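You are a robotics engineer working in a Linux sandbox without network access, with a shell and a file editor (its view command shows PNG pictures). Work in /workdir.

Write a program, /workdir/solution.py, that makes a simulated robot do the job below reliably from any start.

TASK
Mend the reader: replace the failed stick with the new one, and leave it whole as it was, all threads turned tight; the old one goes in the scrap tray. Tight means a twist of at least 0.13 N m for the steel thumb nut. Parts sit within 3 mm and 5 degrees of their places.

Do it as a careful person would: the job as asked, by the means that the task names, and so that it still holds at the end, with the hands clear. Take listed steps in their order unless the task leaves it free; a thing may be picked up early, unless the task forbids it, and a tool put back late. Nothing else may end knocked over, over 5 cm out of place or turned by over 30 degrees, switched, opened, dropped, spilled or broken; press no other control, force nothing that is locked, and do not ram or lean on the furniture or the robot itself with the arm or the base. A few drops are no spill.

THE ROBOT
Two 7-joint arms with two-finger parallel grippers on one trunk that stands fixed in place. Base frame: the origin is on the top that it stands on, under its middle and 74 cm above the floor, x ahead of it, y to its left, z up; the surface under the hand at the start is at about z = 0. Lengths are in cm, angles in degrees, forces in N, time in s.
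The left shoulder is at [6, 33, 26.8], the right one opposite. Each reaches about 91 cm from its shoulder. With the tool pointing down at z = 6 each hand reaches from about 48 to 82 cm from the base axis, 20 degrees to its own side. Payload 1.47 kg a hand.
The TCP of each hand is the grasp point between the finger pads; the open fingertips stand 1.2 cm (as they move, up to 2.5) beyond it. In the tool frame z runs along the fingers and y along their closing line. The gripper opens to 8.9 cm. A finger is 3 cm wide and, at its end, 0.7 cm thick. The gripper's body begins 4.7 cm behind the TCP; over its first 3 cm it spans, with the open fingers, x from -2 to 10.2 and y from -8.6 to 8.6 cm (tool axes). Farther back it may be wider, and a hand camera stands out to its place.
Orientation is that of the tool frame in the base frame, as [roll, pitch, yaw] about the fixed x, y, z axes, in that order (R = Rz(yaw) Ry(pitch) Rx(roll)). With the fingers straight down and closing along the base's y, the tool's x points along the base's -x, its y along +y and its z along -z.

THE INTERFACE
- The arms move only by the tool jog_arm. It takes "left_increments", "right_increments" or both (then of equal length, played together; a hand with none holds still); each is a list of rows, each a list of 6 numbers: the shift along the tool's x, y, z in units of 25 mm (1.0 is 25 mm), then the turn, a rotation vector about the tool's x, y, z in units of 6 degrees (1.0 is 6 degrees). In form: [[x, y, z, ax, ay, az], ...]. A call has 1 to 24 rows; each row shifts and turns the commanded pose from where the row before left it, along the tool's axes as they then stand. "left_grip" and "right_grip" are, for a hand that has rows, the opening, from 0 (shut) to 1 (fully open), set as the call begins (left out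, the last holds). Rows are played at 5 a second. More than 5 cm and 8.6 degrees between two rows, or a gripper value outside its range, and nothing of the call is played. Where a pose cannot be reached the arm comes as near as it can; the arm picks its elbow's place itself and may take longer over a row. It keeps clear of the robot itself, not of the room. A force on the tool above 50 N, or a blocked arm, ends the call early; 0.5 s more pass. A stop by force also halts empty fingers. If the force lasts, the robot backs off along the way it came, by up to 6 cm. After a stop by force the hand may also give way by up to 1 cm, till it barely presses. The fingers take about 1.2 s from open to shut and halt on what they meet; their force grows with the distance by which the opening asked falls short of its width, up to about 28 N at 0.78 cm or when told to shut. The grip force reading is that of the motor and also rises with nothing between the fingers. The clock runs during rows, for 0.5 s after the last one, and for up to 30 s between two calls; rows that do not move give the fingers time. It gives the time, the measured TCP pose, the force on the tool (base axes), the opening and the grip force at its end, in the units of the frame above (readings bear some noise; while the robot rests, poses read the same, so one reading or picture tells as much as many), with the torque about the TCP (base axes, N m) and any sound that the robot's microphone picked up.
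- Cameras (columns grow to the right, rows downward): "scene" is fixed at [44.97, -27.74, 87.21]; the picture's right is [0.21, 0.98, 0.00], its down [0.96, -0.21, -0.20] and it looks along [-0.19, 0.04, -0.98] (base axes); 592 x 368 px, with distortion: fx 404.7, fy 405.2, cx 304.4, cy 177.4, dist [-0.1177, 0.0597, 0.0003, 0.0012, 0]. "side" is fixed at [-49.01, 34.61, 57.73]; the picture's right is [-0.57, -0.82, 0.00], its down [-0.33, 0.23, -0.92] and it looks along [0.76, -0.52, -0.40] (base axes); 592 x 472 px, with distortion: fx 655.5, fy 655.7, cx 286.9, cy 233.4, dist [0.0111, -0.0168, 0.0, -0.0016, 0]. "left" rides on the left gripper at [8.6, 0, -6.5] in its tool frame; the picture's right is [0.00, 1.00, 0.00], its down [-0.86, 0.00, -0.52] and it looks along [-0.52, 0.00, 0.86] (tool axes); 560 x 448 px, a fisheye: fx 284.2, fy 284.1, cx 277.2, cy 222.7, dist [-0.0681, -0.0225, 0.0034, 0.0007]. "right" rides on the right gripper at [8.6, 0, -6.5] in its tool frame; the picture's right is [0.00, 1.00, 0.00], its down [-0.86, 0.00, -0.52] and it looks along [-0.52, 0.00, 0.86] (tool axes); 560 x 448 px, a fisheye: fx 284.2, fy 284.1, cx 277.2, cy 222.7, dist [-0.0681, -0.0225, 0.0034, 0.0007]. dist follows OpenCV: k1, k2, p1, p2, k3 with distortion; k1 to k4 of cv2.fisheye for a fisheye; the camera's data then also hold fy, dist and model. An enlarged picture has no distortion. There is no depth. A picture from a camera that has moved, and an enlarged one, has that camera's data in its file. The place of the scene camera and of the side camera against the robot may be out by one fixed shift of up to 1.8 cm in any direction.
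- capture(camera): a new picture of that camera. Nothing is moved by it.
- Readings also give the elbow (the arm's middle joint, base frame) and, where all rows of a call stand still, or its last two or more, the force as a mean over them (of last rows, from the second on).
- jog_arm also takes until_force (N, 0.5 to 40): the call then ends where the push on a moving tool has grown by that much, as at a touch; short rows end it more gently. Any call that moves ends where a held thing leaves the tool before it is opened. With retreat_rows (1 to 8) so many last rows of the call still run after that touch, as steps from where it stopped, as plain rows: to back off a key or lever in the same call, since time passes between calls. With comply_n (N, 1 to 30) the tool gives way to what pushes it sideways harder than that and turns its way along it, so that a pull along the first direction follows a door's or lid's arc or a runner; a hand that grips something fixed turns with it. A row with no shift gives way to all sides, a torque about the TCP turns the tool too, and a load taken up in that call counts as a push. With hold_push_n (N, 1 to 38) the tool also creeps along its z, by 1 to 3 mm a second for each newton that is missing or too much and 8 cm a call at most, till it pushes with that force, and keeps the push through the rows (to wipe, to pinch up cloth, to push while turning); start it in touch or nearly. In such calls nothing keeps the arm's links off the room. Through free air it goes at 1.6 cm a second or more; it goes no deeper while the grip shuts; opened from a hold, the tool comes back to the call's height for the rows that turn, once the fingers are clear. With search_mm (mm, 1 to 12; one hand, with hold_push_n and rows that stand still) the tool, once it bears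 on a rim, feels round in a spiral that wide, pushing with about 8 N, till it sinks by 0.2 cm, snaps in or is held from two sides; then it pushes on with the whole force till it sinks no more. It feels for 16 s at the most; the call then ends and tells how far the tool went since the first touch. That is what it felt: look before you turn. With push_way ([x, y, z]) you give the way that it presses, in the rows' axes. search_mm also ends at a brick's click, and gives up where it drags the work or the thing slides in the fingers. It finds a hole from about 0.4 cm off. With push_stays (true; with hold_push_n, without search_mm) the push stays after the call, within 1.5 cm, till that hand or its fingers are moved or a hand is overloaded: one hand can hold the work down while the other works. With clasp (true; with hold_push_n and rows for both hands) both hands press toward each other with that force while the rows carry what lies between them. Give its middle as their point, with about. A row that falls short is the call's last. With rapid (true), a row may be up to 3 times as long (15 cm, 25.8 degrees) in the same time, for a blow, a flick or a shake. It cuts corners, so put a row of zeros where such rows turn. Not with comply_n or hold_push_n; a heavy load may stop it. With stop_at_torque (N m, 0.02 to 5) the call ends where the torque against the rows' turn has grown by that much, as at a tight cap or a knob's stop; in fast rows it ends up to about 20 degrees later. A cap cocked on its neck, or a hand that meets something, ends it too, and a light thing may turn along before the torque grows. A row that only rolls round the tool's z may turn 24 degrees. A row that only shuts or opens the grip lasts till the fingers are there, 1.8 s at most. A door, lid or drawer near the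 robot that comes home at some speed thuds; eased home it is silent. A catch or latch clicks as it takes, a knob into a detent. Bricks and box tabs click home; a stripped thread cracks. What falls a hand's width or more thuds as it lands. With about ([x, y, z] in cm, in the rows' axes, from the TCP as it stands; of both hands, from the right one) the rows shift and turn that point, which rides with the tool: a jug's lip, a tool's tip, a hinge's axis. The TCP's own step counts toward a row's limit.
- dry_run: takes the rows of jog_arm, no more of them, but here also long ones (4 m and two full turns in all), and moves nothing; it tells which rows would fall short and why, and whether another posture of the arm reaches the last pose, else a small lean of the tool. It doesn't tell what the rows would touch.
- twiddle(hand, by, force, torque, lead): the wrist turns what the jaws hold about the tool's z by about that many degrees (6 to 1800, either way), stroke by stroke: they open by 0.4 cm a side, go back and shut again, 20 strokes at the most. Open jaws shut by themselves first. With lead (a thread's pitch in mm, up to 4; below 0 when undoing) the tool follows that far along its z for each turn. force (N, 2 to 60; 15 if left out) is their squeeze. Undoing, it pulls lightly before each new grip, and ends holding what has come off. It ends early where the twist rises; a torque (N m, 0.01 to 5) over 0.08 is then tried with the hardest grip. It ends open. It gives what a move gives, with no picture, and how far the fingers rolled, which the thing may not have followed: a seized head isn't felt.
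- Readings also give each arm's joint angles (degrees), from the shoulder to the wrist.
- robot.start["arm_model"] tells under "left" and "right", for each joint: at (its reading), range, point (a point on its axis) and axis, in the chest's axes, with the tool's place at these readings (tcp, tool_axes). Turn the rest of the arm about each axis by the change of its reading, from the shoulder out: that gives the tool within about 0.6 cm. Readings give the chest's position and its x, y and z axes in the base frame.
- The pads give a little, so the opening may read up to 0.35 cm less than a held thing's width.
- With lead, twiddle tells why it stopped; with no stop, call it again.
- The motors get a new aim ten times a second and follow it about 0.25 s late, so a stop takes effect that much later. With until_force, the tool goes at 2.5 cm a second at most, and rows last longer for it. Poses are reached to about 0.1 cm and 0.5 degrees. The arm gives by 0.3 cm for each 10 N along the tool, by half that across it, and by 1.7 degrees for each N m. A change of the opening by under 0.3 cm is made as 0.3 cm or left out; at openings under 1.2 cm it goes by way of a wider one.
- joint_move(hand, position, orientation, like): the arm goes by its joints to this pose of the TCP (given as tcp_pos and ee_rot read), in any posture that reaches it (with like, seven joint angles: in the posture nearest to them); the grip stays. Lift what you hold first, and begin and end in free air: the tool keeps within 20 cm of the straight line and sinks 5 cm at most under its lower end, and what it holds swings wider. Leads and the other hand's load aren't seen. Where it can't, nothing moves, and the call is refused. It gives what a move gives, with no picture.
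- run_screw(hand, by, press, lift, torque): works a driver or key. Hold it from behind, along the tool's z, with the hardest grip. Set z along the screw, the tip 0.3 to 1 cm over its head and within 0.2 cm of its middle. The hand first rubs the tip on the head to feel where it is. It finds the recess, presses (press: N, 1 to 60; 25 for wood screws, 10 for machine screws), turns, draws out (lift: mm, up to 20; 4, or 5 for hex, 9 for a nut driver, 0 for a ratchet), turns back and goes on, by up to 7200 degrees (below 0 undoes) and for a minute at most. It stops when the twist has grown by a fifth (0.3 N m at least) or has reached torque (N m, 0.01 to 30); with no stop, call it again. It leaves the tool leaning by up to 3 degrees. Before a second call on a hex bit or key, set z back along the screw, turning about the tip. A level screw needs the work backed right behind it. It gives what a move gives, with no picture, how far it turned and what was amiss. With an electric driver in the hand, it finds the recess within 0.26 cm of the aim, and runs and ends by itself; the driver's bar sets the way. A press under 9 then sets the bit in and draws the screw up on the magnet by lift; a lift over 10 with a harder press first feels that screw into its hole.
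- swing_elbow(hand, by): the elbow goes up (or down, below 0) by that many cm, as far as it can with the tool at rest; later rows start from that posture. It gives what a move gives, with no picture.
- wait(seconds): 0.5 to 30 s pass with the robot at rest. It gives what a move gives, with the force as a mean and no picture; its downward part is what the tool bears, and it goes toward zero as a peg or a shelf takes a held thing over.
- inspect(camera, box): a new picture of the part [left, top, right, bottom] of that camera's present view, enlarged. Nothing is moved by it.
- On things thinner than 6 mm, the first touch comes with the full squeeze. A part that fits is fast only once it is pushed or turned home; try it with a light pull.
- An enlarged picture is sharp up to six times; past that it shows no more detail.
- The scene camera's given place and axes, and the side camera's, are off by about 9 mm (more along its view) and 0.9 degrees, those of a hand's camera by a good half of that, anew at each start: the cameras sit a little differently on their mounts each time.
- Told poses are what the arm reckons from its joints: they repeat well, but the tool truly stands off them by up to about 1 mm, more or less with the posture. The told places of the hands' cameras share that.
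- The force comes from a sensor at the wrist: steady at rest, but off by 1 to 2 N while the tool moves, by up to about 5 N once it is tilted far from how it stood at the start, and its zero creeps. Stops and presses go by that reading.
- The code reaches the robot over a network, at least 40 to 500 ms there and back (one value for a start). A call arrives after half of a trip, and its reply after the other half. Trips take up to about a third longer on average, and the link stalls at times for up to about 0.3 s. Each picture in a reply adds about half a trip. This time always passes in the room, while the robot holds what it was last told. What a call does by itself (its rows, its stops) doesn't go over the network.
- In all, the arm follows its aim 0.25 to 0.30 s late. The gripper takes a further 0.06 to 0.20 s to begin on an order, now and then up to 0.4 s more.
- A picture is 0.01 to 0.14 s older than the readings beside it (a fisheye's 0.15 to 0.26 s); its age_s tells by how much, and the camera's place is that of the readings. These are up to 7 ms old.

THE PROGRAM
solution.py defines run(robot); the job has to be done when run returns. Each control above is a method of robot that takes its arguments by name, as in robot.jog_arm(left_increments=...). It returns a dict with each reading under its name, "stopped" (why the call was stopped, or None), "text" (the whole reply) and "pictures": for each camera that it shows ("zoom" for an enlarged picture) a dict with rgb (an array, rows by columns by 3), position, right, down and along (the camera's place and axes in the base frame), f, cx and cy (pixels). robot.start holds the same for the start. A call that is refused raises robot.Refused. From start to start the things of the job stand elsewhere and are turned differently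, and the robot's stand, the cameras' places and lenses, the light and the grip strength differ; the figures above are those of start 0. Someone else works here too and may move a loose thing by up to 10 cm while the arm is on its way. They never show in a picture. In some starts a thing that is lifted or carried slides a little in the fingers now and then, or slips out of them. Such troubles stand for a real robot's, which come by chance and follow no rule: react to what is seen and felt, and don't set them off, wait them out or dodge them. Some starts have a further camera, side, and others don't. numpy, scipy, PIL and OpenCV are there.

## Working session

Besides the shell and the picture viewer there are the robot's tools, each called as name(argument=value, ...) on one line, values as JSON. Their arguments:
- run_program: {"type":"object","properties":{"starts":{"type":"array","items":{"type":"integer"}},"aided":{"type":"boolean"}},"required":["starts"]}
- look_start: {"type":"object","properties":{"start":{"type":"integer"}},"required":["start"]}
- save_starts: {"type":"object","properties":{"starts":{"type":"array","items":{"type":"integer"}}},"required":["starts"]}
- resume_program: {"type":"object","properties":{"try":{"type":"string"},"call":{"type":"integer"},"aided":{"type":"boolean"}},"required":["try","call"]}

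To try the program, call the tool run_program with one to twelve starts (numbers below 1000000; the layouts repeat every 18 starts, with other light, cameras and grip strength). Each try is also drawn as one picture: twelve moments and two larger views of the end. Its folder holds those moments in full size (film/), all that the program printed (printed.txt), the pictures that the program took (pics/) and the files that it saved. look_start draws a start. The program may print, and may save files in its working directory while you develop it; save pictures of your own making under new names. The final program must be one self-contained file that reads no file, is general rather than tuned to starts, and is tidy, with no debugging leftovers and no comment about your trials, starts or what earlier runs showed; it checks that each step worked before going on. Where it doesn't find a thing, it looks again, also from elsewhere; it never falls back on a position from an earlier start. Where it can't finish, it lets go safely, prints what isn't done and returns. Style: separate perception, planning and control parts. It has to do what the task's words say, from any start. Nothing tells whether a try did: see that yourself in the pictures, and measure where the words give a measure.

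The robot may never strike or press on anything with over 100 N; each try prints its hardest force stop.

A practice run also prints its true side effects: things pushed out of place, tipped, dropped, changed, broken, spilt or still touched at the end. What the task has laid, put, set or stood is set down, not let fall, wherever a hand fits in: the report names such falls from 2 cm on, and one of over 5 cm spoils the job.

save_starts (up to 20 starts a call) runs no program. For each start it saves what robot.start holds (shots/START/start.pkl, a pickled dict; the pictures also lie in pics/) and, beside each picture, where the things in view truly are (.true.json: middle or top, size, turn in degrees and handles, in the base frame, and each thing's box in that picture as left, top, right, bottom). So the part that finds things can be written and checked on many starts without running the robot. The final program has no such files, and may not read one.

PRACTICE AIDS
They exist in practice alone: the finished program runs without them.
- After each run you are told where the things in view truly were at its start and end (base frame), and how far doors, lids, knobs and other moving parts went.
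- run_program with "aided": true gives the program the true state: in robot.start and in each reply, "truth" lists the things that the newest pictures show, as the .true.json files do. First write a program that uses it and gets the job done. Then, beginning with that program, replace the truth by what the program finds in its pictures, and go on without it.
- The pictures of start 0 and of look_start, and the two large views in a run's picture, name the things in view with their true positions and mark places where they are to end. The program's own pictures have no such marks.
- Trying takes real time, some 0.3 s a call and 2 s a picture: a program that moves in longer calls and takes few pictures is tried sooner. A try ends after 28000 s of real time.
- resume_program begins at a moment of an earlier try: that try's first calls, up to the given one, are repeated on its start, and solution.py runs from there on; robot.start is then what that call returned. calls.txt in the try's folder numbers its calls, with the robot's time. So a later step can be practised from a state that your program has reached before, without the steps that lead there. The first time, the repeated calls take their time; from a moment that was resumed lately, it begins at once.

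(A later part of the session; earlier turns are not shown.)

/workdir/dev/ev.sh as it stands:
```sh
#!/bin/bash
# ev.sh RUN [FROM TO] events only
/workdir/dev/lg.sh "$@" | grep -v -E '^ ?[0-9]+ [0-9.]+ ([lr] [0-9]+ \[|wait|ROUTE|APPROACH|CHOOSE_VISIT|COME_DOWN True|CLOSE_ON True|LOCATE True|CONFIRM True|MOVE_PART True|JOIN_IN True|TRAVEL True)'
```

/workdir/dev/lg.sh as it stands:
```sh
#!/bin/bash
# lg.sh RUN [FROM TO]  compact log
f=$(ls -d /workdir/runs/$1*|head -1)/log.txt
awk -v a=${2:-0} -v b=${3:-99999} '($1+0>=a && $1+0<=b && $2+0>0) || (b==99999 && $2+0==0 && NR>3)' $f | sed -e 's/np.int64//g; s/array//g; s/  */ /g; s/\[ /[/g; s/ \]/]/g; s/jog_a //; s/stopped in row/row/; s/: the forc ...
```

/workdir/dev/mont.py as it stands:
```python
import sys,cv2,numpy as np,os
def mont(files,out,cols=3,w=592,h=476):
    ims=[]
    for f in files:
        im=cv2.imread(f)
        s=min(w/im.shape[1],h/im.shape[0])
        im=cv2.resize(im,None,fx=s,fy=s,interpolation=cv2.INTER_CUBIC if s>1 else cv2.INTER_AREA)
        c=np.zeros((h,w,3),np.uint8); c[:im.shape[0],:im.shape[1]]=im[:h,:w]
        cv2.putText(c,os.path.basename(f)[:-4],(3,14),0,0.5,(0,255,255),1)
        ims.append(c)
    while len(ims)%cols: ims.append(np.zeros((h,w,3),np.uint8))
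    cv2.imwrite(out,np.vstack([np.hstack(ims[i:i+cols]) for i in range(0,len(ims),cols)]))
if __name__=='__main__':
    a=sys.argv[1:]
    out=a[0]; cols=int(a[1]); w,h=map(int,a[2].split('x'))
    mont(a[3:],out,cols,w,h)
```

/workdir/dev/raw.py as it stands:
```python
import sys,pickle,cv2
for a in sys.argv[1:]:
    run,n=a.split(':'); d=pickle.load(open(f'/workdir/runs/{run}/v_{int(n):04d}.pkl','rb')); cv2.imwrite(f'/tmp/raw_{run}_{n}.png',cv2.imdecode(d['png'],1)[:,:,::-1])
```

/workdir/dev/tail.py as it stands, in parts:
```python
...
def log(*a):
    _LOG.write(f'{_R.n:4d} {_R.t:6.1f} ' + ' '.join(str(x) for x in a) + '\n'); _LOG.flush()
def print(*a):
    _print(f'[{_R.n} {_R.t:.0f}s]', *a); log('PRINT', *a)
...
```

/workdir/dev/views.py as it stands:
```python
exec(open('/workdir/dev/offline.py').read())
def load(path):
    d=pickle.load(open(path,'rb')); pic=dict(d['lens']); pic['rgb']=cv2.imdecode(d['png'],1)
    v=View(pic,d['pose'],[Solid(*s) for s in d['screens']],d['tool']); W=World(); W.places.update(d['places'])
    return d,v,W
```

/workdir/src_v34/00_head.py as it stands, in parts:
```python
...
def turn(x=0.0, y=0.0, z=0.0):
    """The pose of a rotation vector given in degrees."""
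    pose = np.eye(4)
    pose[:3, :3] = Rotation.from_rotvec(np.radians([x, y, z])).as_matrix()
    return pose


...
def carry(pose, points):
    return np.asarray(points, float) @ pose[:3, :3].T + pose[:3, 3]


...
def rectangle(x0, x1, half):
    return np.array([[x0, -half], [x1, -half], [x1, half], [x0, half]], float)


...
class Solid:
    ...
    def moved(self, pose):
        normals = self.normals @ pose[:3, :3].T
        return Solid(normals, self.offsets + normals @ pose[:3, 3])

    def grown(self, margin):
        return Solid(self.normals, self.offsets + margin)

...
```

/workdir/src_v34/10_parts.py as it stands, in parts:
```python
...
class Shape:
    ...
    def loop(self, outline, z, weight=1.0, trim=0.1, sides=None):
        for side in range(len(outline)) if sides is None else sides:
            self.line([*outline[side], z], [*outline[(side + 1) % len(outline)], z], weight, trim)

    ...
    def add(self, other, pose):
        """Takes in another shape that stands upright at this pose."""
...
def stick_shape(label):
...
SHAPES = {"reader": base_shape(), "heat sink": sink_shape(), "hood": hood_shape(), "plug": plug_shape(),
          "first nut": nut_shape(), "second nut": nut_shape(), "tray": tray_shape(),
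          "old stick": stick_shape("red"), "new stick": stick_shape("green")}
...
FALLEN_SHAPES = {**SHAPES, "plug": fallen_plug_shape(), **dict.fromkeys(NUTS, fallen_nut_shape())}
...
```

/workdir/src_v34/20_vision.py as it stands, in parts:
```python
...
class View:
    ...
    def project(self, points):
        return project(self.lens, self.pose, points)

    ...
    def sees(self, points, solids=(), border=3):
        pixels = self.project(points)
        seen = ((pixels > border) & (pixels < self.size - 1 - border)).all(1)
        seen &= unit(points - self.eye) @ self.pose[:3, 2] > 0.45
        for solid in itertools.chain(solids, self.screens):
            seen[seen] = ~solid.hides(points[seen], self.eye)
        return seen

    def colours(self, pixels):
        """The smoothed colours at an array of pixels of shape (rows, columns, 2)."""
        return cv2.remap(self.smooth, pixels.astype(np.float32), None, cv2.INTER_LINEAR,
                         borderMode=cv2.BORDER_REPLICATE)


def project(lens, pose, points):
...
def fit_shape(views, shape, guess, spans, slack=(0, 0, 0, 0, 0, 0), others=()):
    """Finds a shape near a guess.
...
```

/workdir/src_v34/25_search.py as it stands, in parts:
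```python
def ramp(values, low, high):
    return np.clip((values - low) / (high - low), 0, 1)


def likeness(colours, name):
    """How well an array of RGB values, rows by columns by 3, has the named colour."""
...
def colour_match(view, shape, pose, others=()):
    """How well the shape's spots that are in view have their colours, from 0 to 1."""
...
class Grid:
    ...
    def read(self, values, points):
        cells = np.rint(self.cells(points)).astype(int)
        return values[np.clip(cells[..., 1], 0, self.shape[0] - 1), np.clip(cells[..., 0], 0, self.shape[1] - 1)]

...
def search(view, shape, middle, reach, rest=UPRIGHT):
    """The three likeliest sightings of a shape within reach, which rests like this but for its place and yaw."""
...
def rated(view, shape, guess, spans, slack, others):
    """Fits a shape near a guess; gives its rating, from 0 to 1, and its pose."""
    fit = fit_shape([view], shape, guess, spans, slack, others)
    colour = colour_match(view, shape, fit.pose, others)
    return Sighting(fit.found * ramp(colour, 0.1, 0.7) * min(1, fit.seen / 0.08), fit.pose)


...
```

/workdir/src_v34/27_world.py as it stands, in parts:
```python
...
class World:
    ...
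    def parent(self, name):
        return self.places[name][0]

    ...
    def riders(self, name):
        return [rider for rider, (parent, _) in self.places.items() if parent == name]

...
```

View /workdir/dev/m.png

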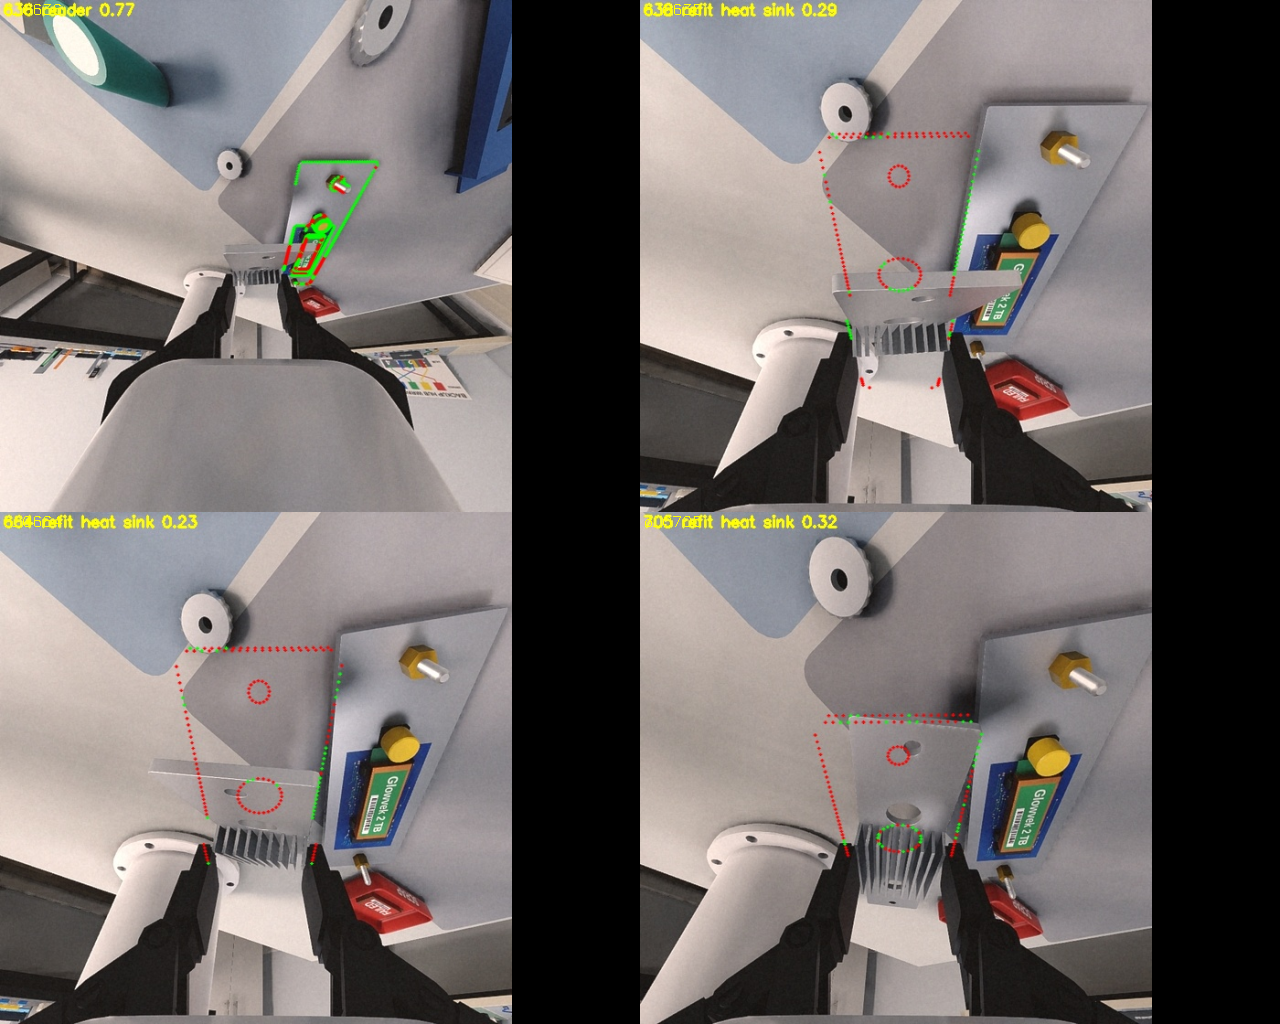

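```bash
cd /workdir && cat > dev/t_table.py <<'E'
exec(open('/workdir/dev/views.py').read())
TRUE = {"reader": "reader base", "hood": "fan hood", "heat sink": "heat sink", "plug": "retaining plug", "old stick": "failed stick","new stick": "new stick", "tray": "scrap tray", "first nut": "steel thumb nut", "second nut": "steel thumb nut"}
MIDDLE = {"reader": (0, 0, 1.95), "hood": (0, 0, 1.2), "heat sink": (0, 0, .85), "plug": (0, 0, .22), "old stick": (-.28, 0, .4),"new stick": (-.28, 0, .4), "tray": (0, 0, 1.1), "first nut": (0, 0, .55), "second nut": (0, 0, .55)}
def err(d,name,pose):
    T=[t for t in (d['truth'] or []) if t['name']==TRUE[name] and 'centre' in t]
    if not T: return np.nan
    c=carry(pose,MIDDLE[name]); return min(np.linalg.norm((c-t['centre'])[:2]) for t in T)
if __name__=='__main__':
  rows=[]
  for run in sys.argv[1:]:
    for f in sorted(glob.glob(f'/workdir/runs/{run}*/v_*.pkl')):
        try: d,v,W=load(f)
        except Exception: continue
        if d['kind']=='search': continue
        name=d['name']; pose=d['result']
        shape=W.shape(name) if d['kind']=='rate' else SHAPES[name] if d['kind']=='refit' else FALLEN_SHAPES[name]
        others=W.solids(without=[name,*W.riders(name)])
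        if d['kind']!='refit': others=[s.grown(.15) for s in others]
        fit=fit_shape([v],shape,pose,np.zeros(6),(.01,.01,.01,.1,.1,.1),others)
        solids=[s.moved(pose) for s in shape.solids]+list(others); cols={}
        for colour,spots in shape.spots.items():
            p=carry(pose,spots+[0,0,.02]); p=p[v.sees(p,solids)]
            if len(p): cols[colour]=v.colours(v.project(p)[None])[0]
        rows.append(dict(f=f[14:],kind=d['kind'],name=name,hand=d['tool'] is not None,found=fit.found,seen=fit.seen,colour=colour_match(v,shape,pose,others),cols=cols,err=err(d,name,pose)))
  pickle.dump(rows,open('/tmp/table.pkl','wb')); print(len(rows))
E
time python3 dev/t_table.py 032 033 034
cat > /tmp/t4.py <<'E'
exec(open('/workdir/dev/offline.py').read())
R=pickle.load(open('/tmp/table.pkl','rb'))
for name in ('reader','hood','heat sink','nut','plug','stick','tray'):
    S=[r for r in R if name in r['name']]
    good=[r for r in S if r['hand'] and r['err']<0.25]; bad=[r for r in S if (r['err']>(0.5 if r['hand'] else 3) or np.isnan(r['err'])) and r['kind']!='fallen']
    P=lambda L,k,q:np.percentile([r[k] for r in L],q) if L else ''
    print(name,len(good),'found',P(good,'found',[0,2,10,50]),'colour',P(good,'colour',[0,2,10,50]),'| bad',len(bad))
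    for r in sorted(bad,key=lambda r:-r['found']*ramp(r['colour'],0,.45))[:6]: print('     ',r['f'],r['kind'],r['hand'],f"found {r['found']:.2f} colour {r['colour']:.2f} seen {r['seen']:.2f} err {r['err']:.1f}")
E
python3 /tmp/t4.py
```

```text
2098
reader 701 found [0.42 0.68 0.77 0.9 ] colour [0.49 0.55 0.69 0.93] | bad 317
      032_start21/v_0027.pkl rate True found 0.99 colour 1.00 seen 0.40 err 1.0
      032_start20/v_0027.pkl rate True found 0.98 colour 1.00 seen 0.40 err 0.6
      032_start19/v_0044.pkl rate True found 0.97 colour 0.97 seen 0.37 err 0.5
      033_start30/v_0016.pkl rate True found 0.96 colour 1.00 seen 0.37 err 0.6
      034_start53/v_0032.pkl rate True found 0.96 colour 1.00 seen 0.37 err 0.6
      034_start51/v_0013.pkl rate True found 0.95 colour 0.73 seen 0.37 err 0.9
hood 70 found [0.82 0.85 0.91 0.96] colour [0.61 0.68 0.89 1.  ] | bad 0
heat sink 90 found [0.79 0.82 0.88 0.96] colour [0.89 0.92 1.   1.  ] | bad 10
      034_start51/v_0705.pkl refit True found 0.33 colour 1.00 seen 0.32 err 0.8
      034_start51/v_0638.pkl refit True found 0.29 colour 1.00 seen 0.36 err 1.0
      034_start51/v_0663.pkl refit True found 0.28 colour 1.00 seen 0.34 err 1.2
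      034_start51/v_0637.pkl refit True found 0.25 colour 1.00 seen 0.35 err 1.2
      034_start51/v_0664.pkl refit True found 0.24 colour 1.00 seen 0.34 err 1.3
      034_start51/v_0704.pkl refit True found 0.18 colour 1.00 seen 0.33 err 1.4
nut 206 found [0.   0.33 0.84 0.96] colour [0.  0.4 1.  1. ] | bad 11
      033_start29/v_0420.pkl rate True found 0.34 colour 1.00 seen 0.69 err 4.4
      033_start29/v_0415.pkl rate True found 0.31 colour 1.00 seen 0.67 err 4.6
      033_start29/v_0410.pkl rate True found 0.31 colour 1.00 seen 0.66 err 4.7
      033_start29/v_0405.pkl rate True found 0.28 colour 1.00 seen 0.66 err 5.1
      033_start29/v_0417.pkl rate True found 0.32 colour 0.13 seen 0.66 err 9.1
      033_start29/v_0406.pkl rate True found 0.17 colour 0.00 seen 0.35 err 9.4
plug 96 found [0.41 0.45 0.61 0.87] colour [0.73 0.79 0.83 1.  ] | bad 0
stick 151 found [0.73 0.8  0.88 0.99] colour [0.48 0.5  0.64 1.  ] | bad 47
      034_start45/v_0545.pkl refit True found 0.99 colour 1.00 seen 0.38 err 0.6
      034_start45/v_0552.pkl refit True found 0.96 colour 0.67 seen 0.97 err 0.6
      034_start50/v_0462.pkl rate True found 0.71 colour 0.35 seen 0.06 err 10.6
      032_start19/v_0070.pkl rate True found 0.68 colour 0.35 seen 0.99 err 94.7
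      034_start53/v_0468.pkl rate True found 0.52 colour 0.35 seen 0.05 err 11.9
      032_start19/v_0065.pkl rate False found 0.70 colour 0.24 seen 1.00 err 54.5
tray 28 found [0.56 0.62 0.68 0.76] colour [0.89 0.95 1.   1.  ] | bad 65
      032_start21/v_0045.pkl rate False found 0.99 colour 1.00 seen 1.00 err nan
      033_start26/v_0100.pkl rate False found 0.99 colour 1.00 seen 1.00 err nan
      034_start43/v_0049.pkl rate False found 0.99 colour 1.00 seen 1.00 err nan
      034_start45/v_0049.pkl rate False found 0.99 colour 1.00 seen 1.00 err nan
      032_start19/v_0062.pkl rate False found 0.98 colour 1.00 seen 1.00 err nan
      034_start46/v_0049.pkl rate False found 0.98 colour 1.00 seen 1.00 err nan
real	1m22.969s
user	1m21.613s
sys	0m1.004s
```

```bash
cd /workdir && grep -E "RATE new stick|REFIT new stick|=====|PRINT" runs/034_start45/log.txt | sed -e 's/  */ /g; s/\[ /[/g' | cut -c1-200 | tail -22; python3 dev/raw.py 034_start45:545; python3 dev/raw.py 034_start45:552;  ls runs/034_start45/o_05[34]*; python3 dev/mont.py dev/m.png 2 640x512 $(ls runs/034_start45/o_05[345]*.jpg | grep -E "053[4-9]|054|055[0-2]" | tail -6)
```

```text
 324 625.9 ===== 6 take the heat sink off
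 341 667.7 ===== 7 look into the reader
 344 672.1 ===== 8 pull the plug
 387 773.6 PRINT Trouble: the plug slipped out of the fingers; looking for it.
 419 827.1 ===== 9 draw the old stick from its socket
 474 931.1 ===== 10 put the old stick in the tray
 483 949.8 PRINT Trouble: the old stick slipped out of the fingers; looking for it.
 502 996.2 PRINT Trouble: the old stick is not where it fell; looking for it.
 520 1027.8 PRINT Trouble: the old stick is not where it fell; looking for it.
 592 1190.6 ===== 11 lay the new stick in
 597 1203.6 RATE new stick left 0.94 [10.46 -23.24 0. ] yaw -98.0 moved [0.08 0.01 0. -0. 0. 0.08] ERR [-0. -0.06 0. ] yaw 0.0 tilt 90
 607 1232.4 REFIT new stick on left True rating 0.99 moved [-0. -0.01 0.06 -0.03 0.78 -0.05] ERR [0.07 -0.13 0.07] yaw -0.3 tilt 89
 620 1250.8 REFIT new stick on reader True rating 0.99 moved [0.1 -0.02 0.02 -0.01 0.48 -0.01] ERR [0.04 -0.11 0.08] yaw -0.2 tilt 90
 620 1250.8 ===== 12 push the new stick home
 668 1355.2 REFIT new stick on reader True rating 0.99 moved [0.34 0.02 -0. -0. 0.02 -0.01] ERR [0.04 -0.11 0.02] yaw -0.2 tilt 90
 669 1355.2 ===== 13 push the plug in
 697 1411.9 ===== 14 put the heat sink on
 717 1454.8 ===== 15 put the hood on
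 740 1497.3 ===== 16 put the first nut on
 774 1541.4 ===== 17 tighten the first nut
 846 1611.1 PRINT Could not tighten the first nut: no hand gets over the first nut.
 852 1628.1 PRINT Not done: tighten the first nut; put the second nut on; tighten the second nut; check the work.
runs/034_start45/o_0530.jpg
runs/034_start45/o_0531.jpg
runs/034_start45/o_0532.jpg
runs/034_start45/o_0533.jpg
runs/034_start45/o_0535.jpg
runs/034_start45/o_0538.jpg
runs/034_start45/o_0545.jpg
```

View /workdir/dev/m.png

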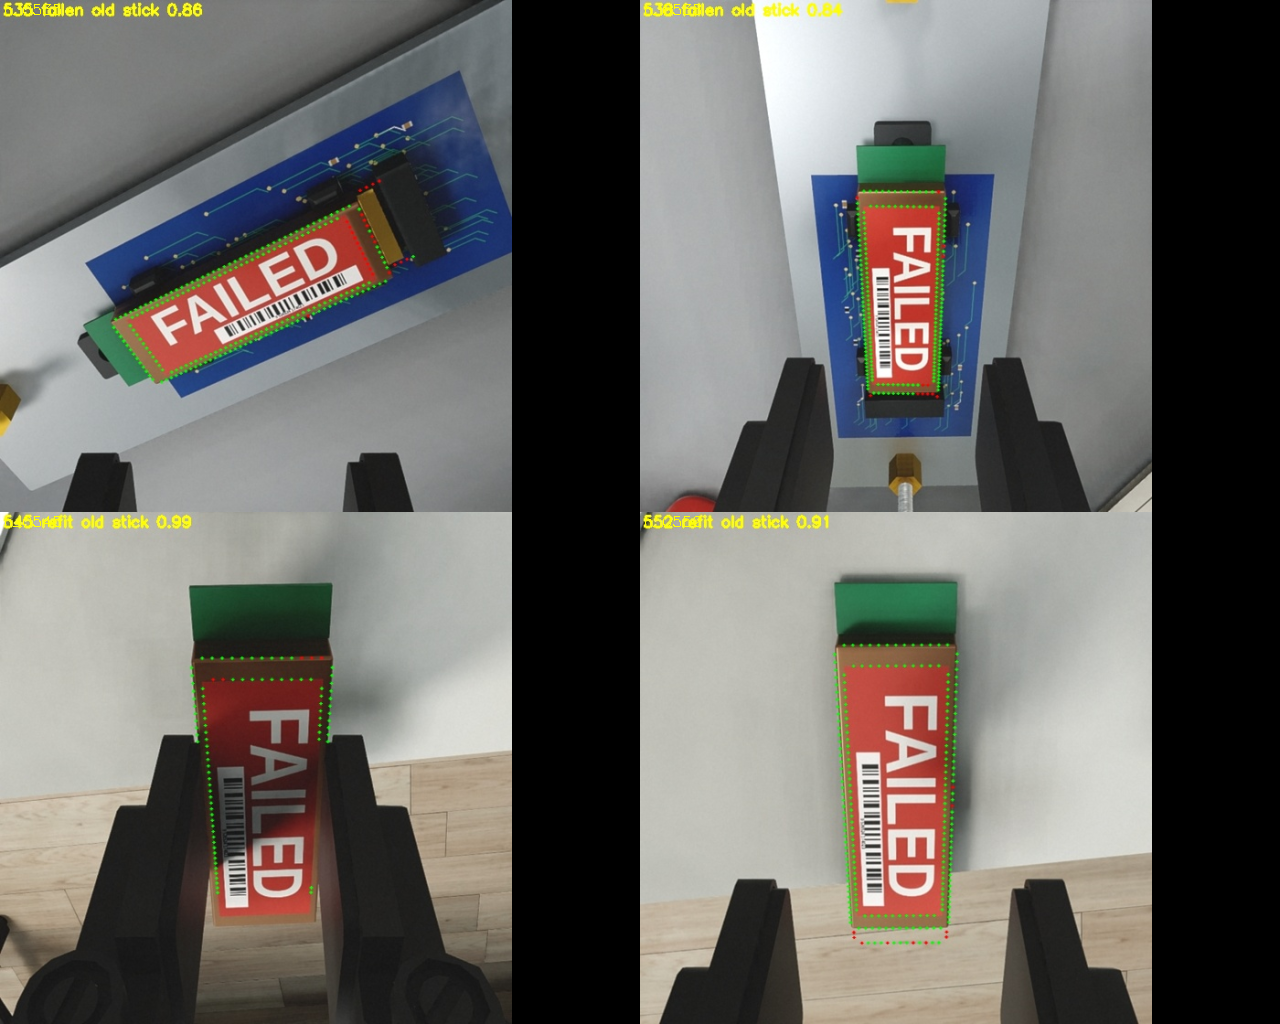

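```bash
cd /workdir && cat > /tmp/t5.py <<'E'
__name__='x'
exec(open('/workdir/dev/t_table.py').read())
R=pickle.load(open('/tmp/table.pkl','rb'))
S=[r for r in R if r['name']=='reader' and r['err']>3.5]
print(len(S))
for r in sorted(S,key=lambda r:-r['found']*ramp(r['colour'],0.05,.5))[:5]: print('     ',r['f'],r['kind'],r['hand'],f"found {r['found']:.2f} colour {r['colour']:.2f} seen {r['seen']:.2f} err {r['err']:.1f}")
S=[r for r in R if r['name']=='reader' and r['hand'] and r['err']<.25]
for r in sorted(S,key=lambda r:r['found'])[:8]: print('  low',r['f'],r['kind'],r['hand'],f"found {r['found']:.2f} colour {r['colour']:.2f} seen {r['seen']:.2f} err {r['err']:.1f}")
out=[]
for r in R:
    if 'stick' in r['name'] and (r['err']<.25 and r['hand'] or not r['hand'] and r['err']<2 and r['found']>.7):
        d,v,W=load('/workdir/runs/'+r['f']); name=r['name']; sh=SHAPES[name]; others=W.solids(without=[name]); row=[r['f'],name[:3],d['kind'],r['hand']]
        for pose in (d['result'],d['result']@turn(z=180)):
            solids=[s.moved(pose) for s in sh.solids]+others
            for xs in ((-4.2,-3.9),(3.62,3.72)):
                p=carry(pose,list(itertools.product(xs,(-.6,0,.6),[.24]))); p=p[v.sees(p,solids)]
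                row.append(likeness(v.colours(v.project(p)[None]),'green').mean() if len(p) else np.nan)
        out.append(row)
A=np.array([o[4:] for o in out]); print(len(A),np.isnan(A).mean(0)); print(np.nanpercentile(A,[0,2,10,50,90,98,100],axis=0))
for o,a in zip(out,A):
    ok=np.nanmean([a[0],1-a[1]]) if not np.isnan(a[:2]).all() else .5; rev=np.nanmean([a[2],1-a[3]]) if not np.isnan(a[2:]).all() else .5
    if ok-rev<.5 and not np.isnan(a).all(): print(o[:4],a)
E
python3 /tmp/t5.py 2>&1 | grep -v Warn
```

```text
141
      034_start43/v_0394.pkl rate True found 0.53 colour 0.60 seen 0.83 err 3.9
      034_start50/v_0389.pkl rate True found 0.50 colour 0.50 seen 0.85 err 3.7
      034_start44/v_0325.pkl rate True found 0.46 colour 0.88 seen 0.27 err 8.5
      034_start46/v_0521.pkl rate True found 0.45 colour 0.54 seen 0.80 err 3.7
      034_start44/v_0538.pkl rate True found 0.41 colour 0.52 seen 0.88 err 4.6
  low 034_start42/v_0074.pkl rate True found 0.42 colour 0.93 seen 0.37 err 0.2
  low 034_start42/v_0036.pkl rate True found 0.42 colour 0.97 seen 0.37 err 0.2
  low 034_start42/v_0041.pkl rate True found 0.45 colour 0.97 seen 0.37 err 0.1
  low 033_start26/v_0082.pkl rate True found 0.56 colour 0.93 seen 0.39 err 0.1
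  low 034_start44/v_0632.pkl rate True found 0.60 colour 0.86 seen 0.15 err 0.0
  low 034_start44/v_0639.pkl rate True found 0.60 colour 0.86 seen 0.15 err 0.0
  low 033_start28/v_0035.pkl rate True found 0.61 colour 0.95 seen 0.37 err 0.2
  low 034_start44/v_0768.pkl rate True found 0.62 colour 0.97 seen 0.17 err 0.1
169 [0.1  0.47 0.38 0.42]
[[0.   0.   0.   0.  ]
 [0.   0.   0.   0.01]
 [0.   0.   0.   0.58]
 [1.   0.   0.   1.  ]
 [1.   0.   0.   1.  ]
 [1.   0.   0.   1.  ]
 [1.   0.   0.   1.  ]]
['033_start26/v_0476.pkl', 'old', 'refit', True] [0.25  nan  nan 0.38]
['033_start26/v_0510.pkl', 'old', 'refit', True] [0.19  nan  nan 0.35]
['033_start34/v_0486.pkl', 'old', 'refit', True] [0.    nan  nan 0.01]
['033_start34/v_0524.pkl', 'old', 'refit', True] [0.    nan  nan 0.16]
['033_start34/v_0572.pkl', 'old', 'refit', True] [0.01  nan  nan 0.06]
['033_start34/v_0653.pkl', 'new', 'refit', True] [ 0. nan nan  0.]
['034_start43/v_0395.pkl', 'old', 'refit', True] [ 0. nan nan  0.]
['034_start44/v_0539.pkl', 'new', 'refit', True] [0.    nan  nan 0.01]
['034_start48/v_0418.pkl', 'old', 'refit', True] [0.98  nan  nan  nan]
['034_start50/v_0478.pkl', 'new', 'refit', True] [0.5 0.  nan nan]
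['034_start50/v_0523.pkl', 'new', 'refit', True] [0.38  nan  nan 0.55]
['034_start52/v_0475.pkl', 'new', 'refit', True] [0.5 0.  nan nan]
['034_start52/v_0521.pkl', 'new', 'refit', True] [0.4   nan  nan 0.68]
```

```bash
cd /workdir && cat > /tmp/t5.py <<'E'
__name__='x'
exec(open('/workdir/dev/t_table.py').read())
R=pickle.load(open('/tmp/table.pkl','rb'))
S=[r for r in R if r['name']=='reader' and r['hand'] and .22<r['err']<3.5 and int(r['f'][-8:-4])>75 and '034_start42' not in r['f']]
for r in sorted(S,key=lambda r:-r['found'])[:14]: print('  off',r['f'],r['kind'],r['hand'],f"found {r['found']:.2f} colour {r['colour']:.2f} seen {r['seen']:.2f} err {r['err']:.2f}")
out=[]
for r in R:
    if 'stick' in r['name'] and (r['err']<.25 and r['hand'] or not r['hand'] and r['err']<2 and r['found']>.7):
        d,v,W=load('/workdir/runs/'+r['f']); name=r['name']; sh=SHAPES[name]; others=W.solids(without=[name]); row=[r['f'],name[:3],d['kind'],r['hand']]
        pose=d['result']; solids=[s.moved(pose) for s in sh.solids]+others
        for xs in ((-3.72,-3.62),(3.62,3.72)):
            p=carry(pose,list(itertools.product(xs,(-.6,0,.6),[.24]))); p=p[v.sees(p,solids)]
            c=v.colours(v.project(p)[None])[0] if len(p) else None
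            row.append(np.log((c[:,1]+8)/(c[:,0]+8)).mean() if len(p) else np.nan)
        out.append(row)
A=np.array([o[4:] for o in out]); print(len(A),np.isnan(A).mean(0),np.isnan(A).all(1).mean()); print(np.nanpercentile(A,[0,2,10,50,90,98,100],axis=0))
for o,a in zip(out,A):
    if a[0]<.2 or a[1]>-.1: print(o[:4],a)
E
python3 /tmp/t5.py 2>&1 | grep -v Warn; dev/ev.sh 034_start43 388 398 | cut -c1-170
```

```text
  off 034_start45/v_0438.pkl rate True found 0.66 colour 0.37 seen 0.57 err 0.77
  off 034_start43/v_0605.pkl rate True found 0.65 colour 0.87 seen 0.11 err 0.24
  off 034_start51/v_0660.pkl rate True found 0.63 colour 0.39 seen 0.75 err 0.86
  off 034_start48/v_0546.pkl rate True found 0.62 colour 0.56 seen 0.93 err 1.91
  off 033_start34/v_0652.pkl rate True found 0.61 colour 0.48 seen 0.97 err 2.28
  off 034_start47/v_0526.pkl rate True found 0.59 colour 0.46 seen 0.93 err 1.87
  off 033_start35/v_0085.pkl rate True found 0.59 colour 1.00 seen 0.38 err 0.57
  off 034_start47/v_0394.pkl rate True found 0.58 colour 0.53 seen 0.94 err 3.15
  off 034_start43/v_0393.pkl rate True found 0.55 colour 0.42 seen 0.93 err 1.91
  off 033_start28/v_0393.pkl rate True found 0.55 colour 0.51 seen 0.95 err 3.18
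  off 033_start35/v_0099.pkl rate True found 0.55 colour 1.00 seen 0.37 err 0.65
  off 034_start45/v_0426.pkl rate True found 0.54 colour 0.40 seen 0.97 err 2.84
  off 034_start53/v_0396.pkl rate True found 0.54 colour 0.52 seen 0.85 err 2.81
  off 034_start50/v_0390.pkl rate True found 0.54 colour 0.42 seen 0.94 err 1.82
169 [0.39 0.47] 0.03550295857988166
[[-0.18 -0.73]
 [-0.16 -0.68]
 [ 0.2  -0.59]
 [ 0.72 -0.31]
 [ 0.97 -0.15]
 [ 1.07 -0.05]
 [ 1.1   0.  ]]
['033_start31/v_0507.pkl', 'new', 'rate', True] [-0.16 -0.29]
['033_start31/v_0521.pkl', 'new', 'refit', True] [-0.18 -0.37]
['033_start34/v_0486.pkl', 'old', 'refit', True] [0.11  nan]
['033_start34/v_0524.pkl', 'old', 'refit', True] [0.14  nan]
['033_start34/v_0572.pkl', 'old', 'refit', True] [0.14  nan]
['033_start34/v_0597.pkl', 'new', 'rate', True] [-0.18 -0.37]
['033_start34/v_0653.pkl', 'new', 'refit', True] [0.11  nan]
['034_start43/v_0395.pkl', 'old', 'refit', True] [0.09  nan]
['034_start46/v_0051.pkl', 'new', 'rate', False] [ 0.64 -0.07]
['034_start47/v_0053.pkl', 'new', 'rate', False] [ 0.61 -0.  ]
['034_start48/v_0051.pkl', 'new', 'rate', False] [0.25 0.  ]
['034_start51/v_0543.pkl', 'new', 'rate', True] [-0.13 -0.14]
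['034_start51/v_0558.pkl', 'new', 'refit', True] [-0.03 -0.22]
 389 713.0 RATE reader left 0.92 [36.92 -3.68 0.02] yaw -63.7 moved [-0.01 -0.11 0.02 0.02 0.06 0] ERR [-0.08 0.01 -0.03] yaw 0.3 tilt 0
 390 713.0 RATE reader left 0.60 [36.93 -3.68 0.03] yaw -63.7 moved [0 0.01 0.03 0.04 0.06 0.01] ERR [-0.07 0.02 -0.02] yaw 0.3 tilt 0
 392 713.0 RATE reader left 0.60 [36.93 -3.68 0.03] yaw -63.7 moved [0 0.01 0.03 0.04 0.07 0.28] ERR [-0.07 0.02 -0.02] yaw 0.3 tilt 0
 393 713.0 RATE reader left 0.29 [36.11 -2.01 0.03] yaw -63.7 moved [0.15 0.02 0.03 0.01 0.07 0.28] ERR [-0.89 1.69 -0.02] yaw 0.3 tilt 0
 394 713.0 RATE reader left 0.45 [38.66 -7.17 0.03] yaw 116.3 moved [0.81 -0.13 0.03 -0.1 0.1 -179.72] ERR [1.65 -3.48 -0.02] yaw 0.3 tilt 0
 395 713.0 REFIT old stick on reader True rating 0.71 moved [0.28 -0.01 -0.01 0.02 0.09 -0.05] ERR [-0.04 0.04 0.02] yaw 0.2 tilt 90
 396 713.0 RATE reader left 0.92 [36.93 -3.68 0.03] yaw -63.7 moved [0 0 0.03 0.01 0.1 -0.01] ERR [-0.07 0.02 -0.02] yaw 0.3 tilt 0
 396 713.0 CHOOSE_PAIR ('right', 38, 5)
 398 727.9 joint l 1 [0 0 0 0 0 0] -> [-35.6, 56.96, 34.01] [-179.9, -0.1, 150.0] F [0.7, 0.3, -0.5] T [-0.05, 0.1, -0.03] w 2.56 q [-138 0 -12 98 0 81 0] 
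```

```bash
cd /workdir && cat > /tmp/t6.py <<'E'
__name__='x'
exec(open('/workdir/dev/t_table.py').read())
R=pickle.load(open('/tmp/table.pkl','rb'))
def variant(label,w):
    sh=stick_shape(label)
    if w: sh.loop(rectangle(3.4,3.82,.95),.22,w,sides=(0,1,2))
    if w>1: sh.loop(rectangle(-4.38,-3.37,1.1),.22,w-1,sides=(0,2,3))
    return sh
V={w:{'old stick':variant('red',w),'new stick':variant('green',w)} for w in (0,1,2.5)}
out=[];fs=[]
for r in R:
    if 'stick' in r['name'] and (r['err']<.25 and r['hand'] or not r['hand'] and r['err']<2 and r['found']>.7):
        d,v,W=load('/workdir/runs/'+r['f']); name=r['name']; others=W.solids(without=[name]); row=[]
        if W.parent(name)=='reader' and d['kind']=='refit': continue
        for w in V:
            a=[rated(v,V[w][name],p,(.15,.1,0,0,0,1),(.15,.1,.05,.5,.5,1),others).rating for p in (d['result'],d['result']@turn(z=180))]
            row+=[a[0],a[0]/max(a[1],.01)]
        out.append(row); fs.append((r['f'],name,d['kind']))
A=np.array(out); print(len(A)); print(np.percentile(A,[0,2,10,50,90],axis=0))
for f,a in zip(fs,A):
    if a[5]<1.15: print(f,a)
E
python3 /tmp/t6.py 2>&1 | grep -v Warn
```

```text
Traceback (most recent call last):
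  File "/tmp/t6.py", line 14, in <module>
    if W.parent(name)=='reader' and d['kind']=='refit': continue
       ~~~~~~~~^^^^^^
  File "/workdir/src/27_world.py", line 32, in parent
    return self.places[name][0]
           ~~~~~~~~~~~^^^^^^
KeyError: 'new stick'
```

```bash
cd /workdir && sed -i "s/if W.parent(name)=='reader' and/if W.knows(name) and W.parent(name)=='reader' and/" /tmp/t6.py && python3 /tmp/t6.py 2>&1 | grep -v Warn
```

```text
101
[[0.51 0.75 0.54 0.75 0.53 0.78]
 [0.55 0.93 0.57 1.08 0.56 1.22]
 [0.73 1.01 0.72 1.11 0.71 1.25]
 [0.96 1.2  0.96 1.24 0.93 1.52]
 [0.99 1.88 0.99 1.85 0.99 2.19]]
('034_start45/v_0502.pkl', 'old stick', 'fallen') [0.58 0.75 0.58 0.75 0.58 0.78]
```

```bash
cd /workdir && for r in runs/03[234]_*; do grep -h "SEARCH_FALLEN" $r/log.txt | python3 -c "
import sys,re
seen=set()
for l in sys.stdin:
    n=l.split()[0]; name=re.search(r'SEARCH_FALLEN (.*?) \[',l)[1]
    t=re.findall(r\"'centre': (\[.*?\]).*?'tilt': (\d+)\",l)
    k=(name,str(t))
    if k not in seen: seen.add(k); print('$r'[5:],n,name,t)
"; done | cut -c1-170; cat dev/t_fgrasp.py
```

```text
033_start29 429 plug [('[40.2, -31.7, 0.8]', '90')]
033_start29 459 plug [('[-0.5, 17.2, 0.8]', '90')]
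033_start29 489 plug [('[29.6, -40.3, 0.8]', '90')]
033_start29 519 plug [('[35.8, -38.9, 0.8]', '90')]
033_start29 570 plug [('[29.7, -40.3, 0.7]', '90')]
033_start32 334 heat sink [('[30.4, 2.2, 3.1]', '0')]
033_start34 331 hood [('[10.9, 15.7, 2.1]', '6')]
033_start34 379 heat sink [('[32.4, -3.0, 3.1]', '0')]
034_start45 390 plug [('[19.4, -9.4, 1.9]', '0')]
034_start45 486 old stick [('[21.8, -12.6, 1.8]', '90')]
034_start46 609 first nut [('[42.0, -9.9, 0.6]', '0'), ('[12.2, 15.1, 1.1]', '90')]
034_start46 670 first nut [('[42.0, -9.9, 0.6]', '0'), ('[43.6, 2.2, 1.1]', '90')]
034_start46 702 first nut [('[42.0, -9.9, 0.6]', '0'), ('[35.9, -9.8, 1.1]', '90')]
034_start46 730 first nut [('[42.0, -9.9, 0.6]', '0'), ('[43.6, 2.3, 1.1]', '90')]
034_start48 336 heat sink [('[36.2, -0.7, 1.5]', '18')]
034_start51 190 first nut [('[30.9, -29.1, 3.5]', '0'), ('[38.6, -23.1, 0.6]', '0')]
034_start51 716 heat sink [('[21.8, -35.8, 1.5]', '18')]
exec(open('/workdir/dev/views.py').read())
for f in sorted(glob.glob('/workdir/src/[45]*.py')): exec(compile(open(f).read(),f,'exec'))
run='runs/031_start21'
class R:
    start=pickle.load(open(run+'/start.pkl','rb'))
job=Job(R); st=pickle.load(open(run+'/state_10.pkl','rb'))
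job.world.places.update(st['places']); job.floor.__dict__.update(st['floor'])
W=job.world; print({k:(v[0],place_of(v[1])) for k,v in W.places.items()})
def plan(name,pose):
    old=W.places[name]
    W.put(name,pose); job.fallen={name:[]}
    t=time.time(); places=job.refuges(name); t1=time.time()
    options=job.ways_to_hold(name,places); t2=time.time()
    hand,index=job.planner.choose_visit([W.pose(name)@s@g for s,g,_ in options],goals=lambda k:job.goals(places,options[k][1]),extra=np.array([c for *_,c in options]))
    s,g,c=options[index]; tool=W.pose(name)@s@g
    tools,costs=job.goals(places,g); k=np.argmin(costs+job.planner.ease_of(tools))
    print(name,len(options),hand,f'cost {c:.1f}','tool z',tool[:3,2],'x',tool[:3,0],'at',place_of(tool),'in part',between(np.eye(4),g),'| place',places[k].parent,place_of(W.at(places[k])),'lean',round(lean_of(W.at(places[k]))),'tool z',tools[k][:3,2],f'cost {costs[k]:.1f}',f'{t1-t:.1f} {t2-t1:.1f} {time.time()-t2:.1f}s')
    W.places[name]=old
plan('old stick',flat(24.38,.95,2.0,-115.4))
for yaw in (0,90,200):
    plan('plug',flat(16,4,0,yaw)@LYING['plug'][0])
    plan('first nut',flat(16,4,0,yaw)@LYING['first nut'][0])
plan('plug',flat(16,4,0,0)@rests_of('plug')[2])
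plan('first nut',flat(16,4,0,0))
plan('hood',flat(14,2,0,80)); plan('heat sink',flat(14,2,0,80))
```

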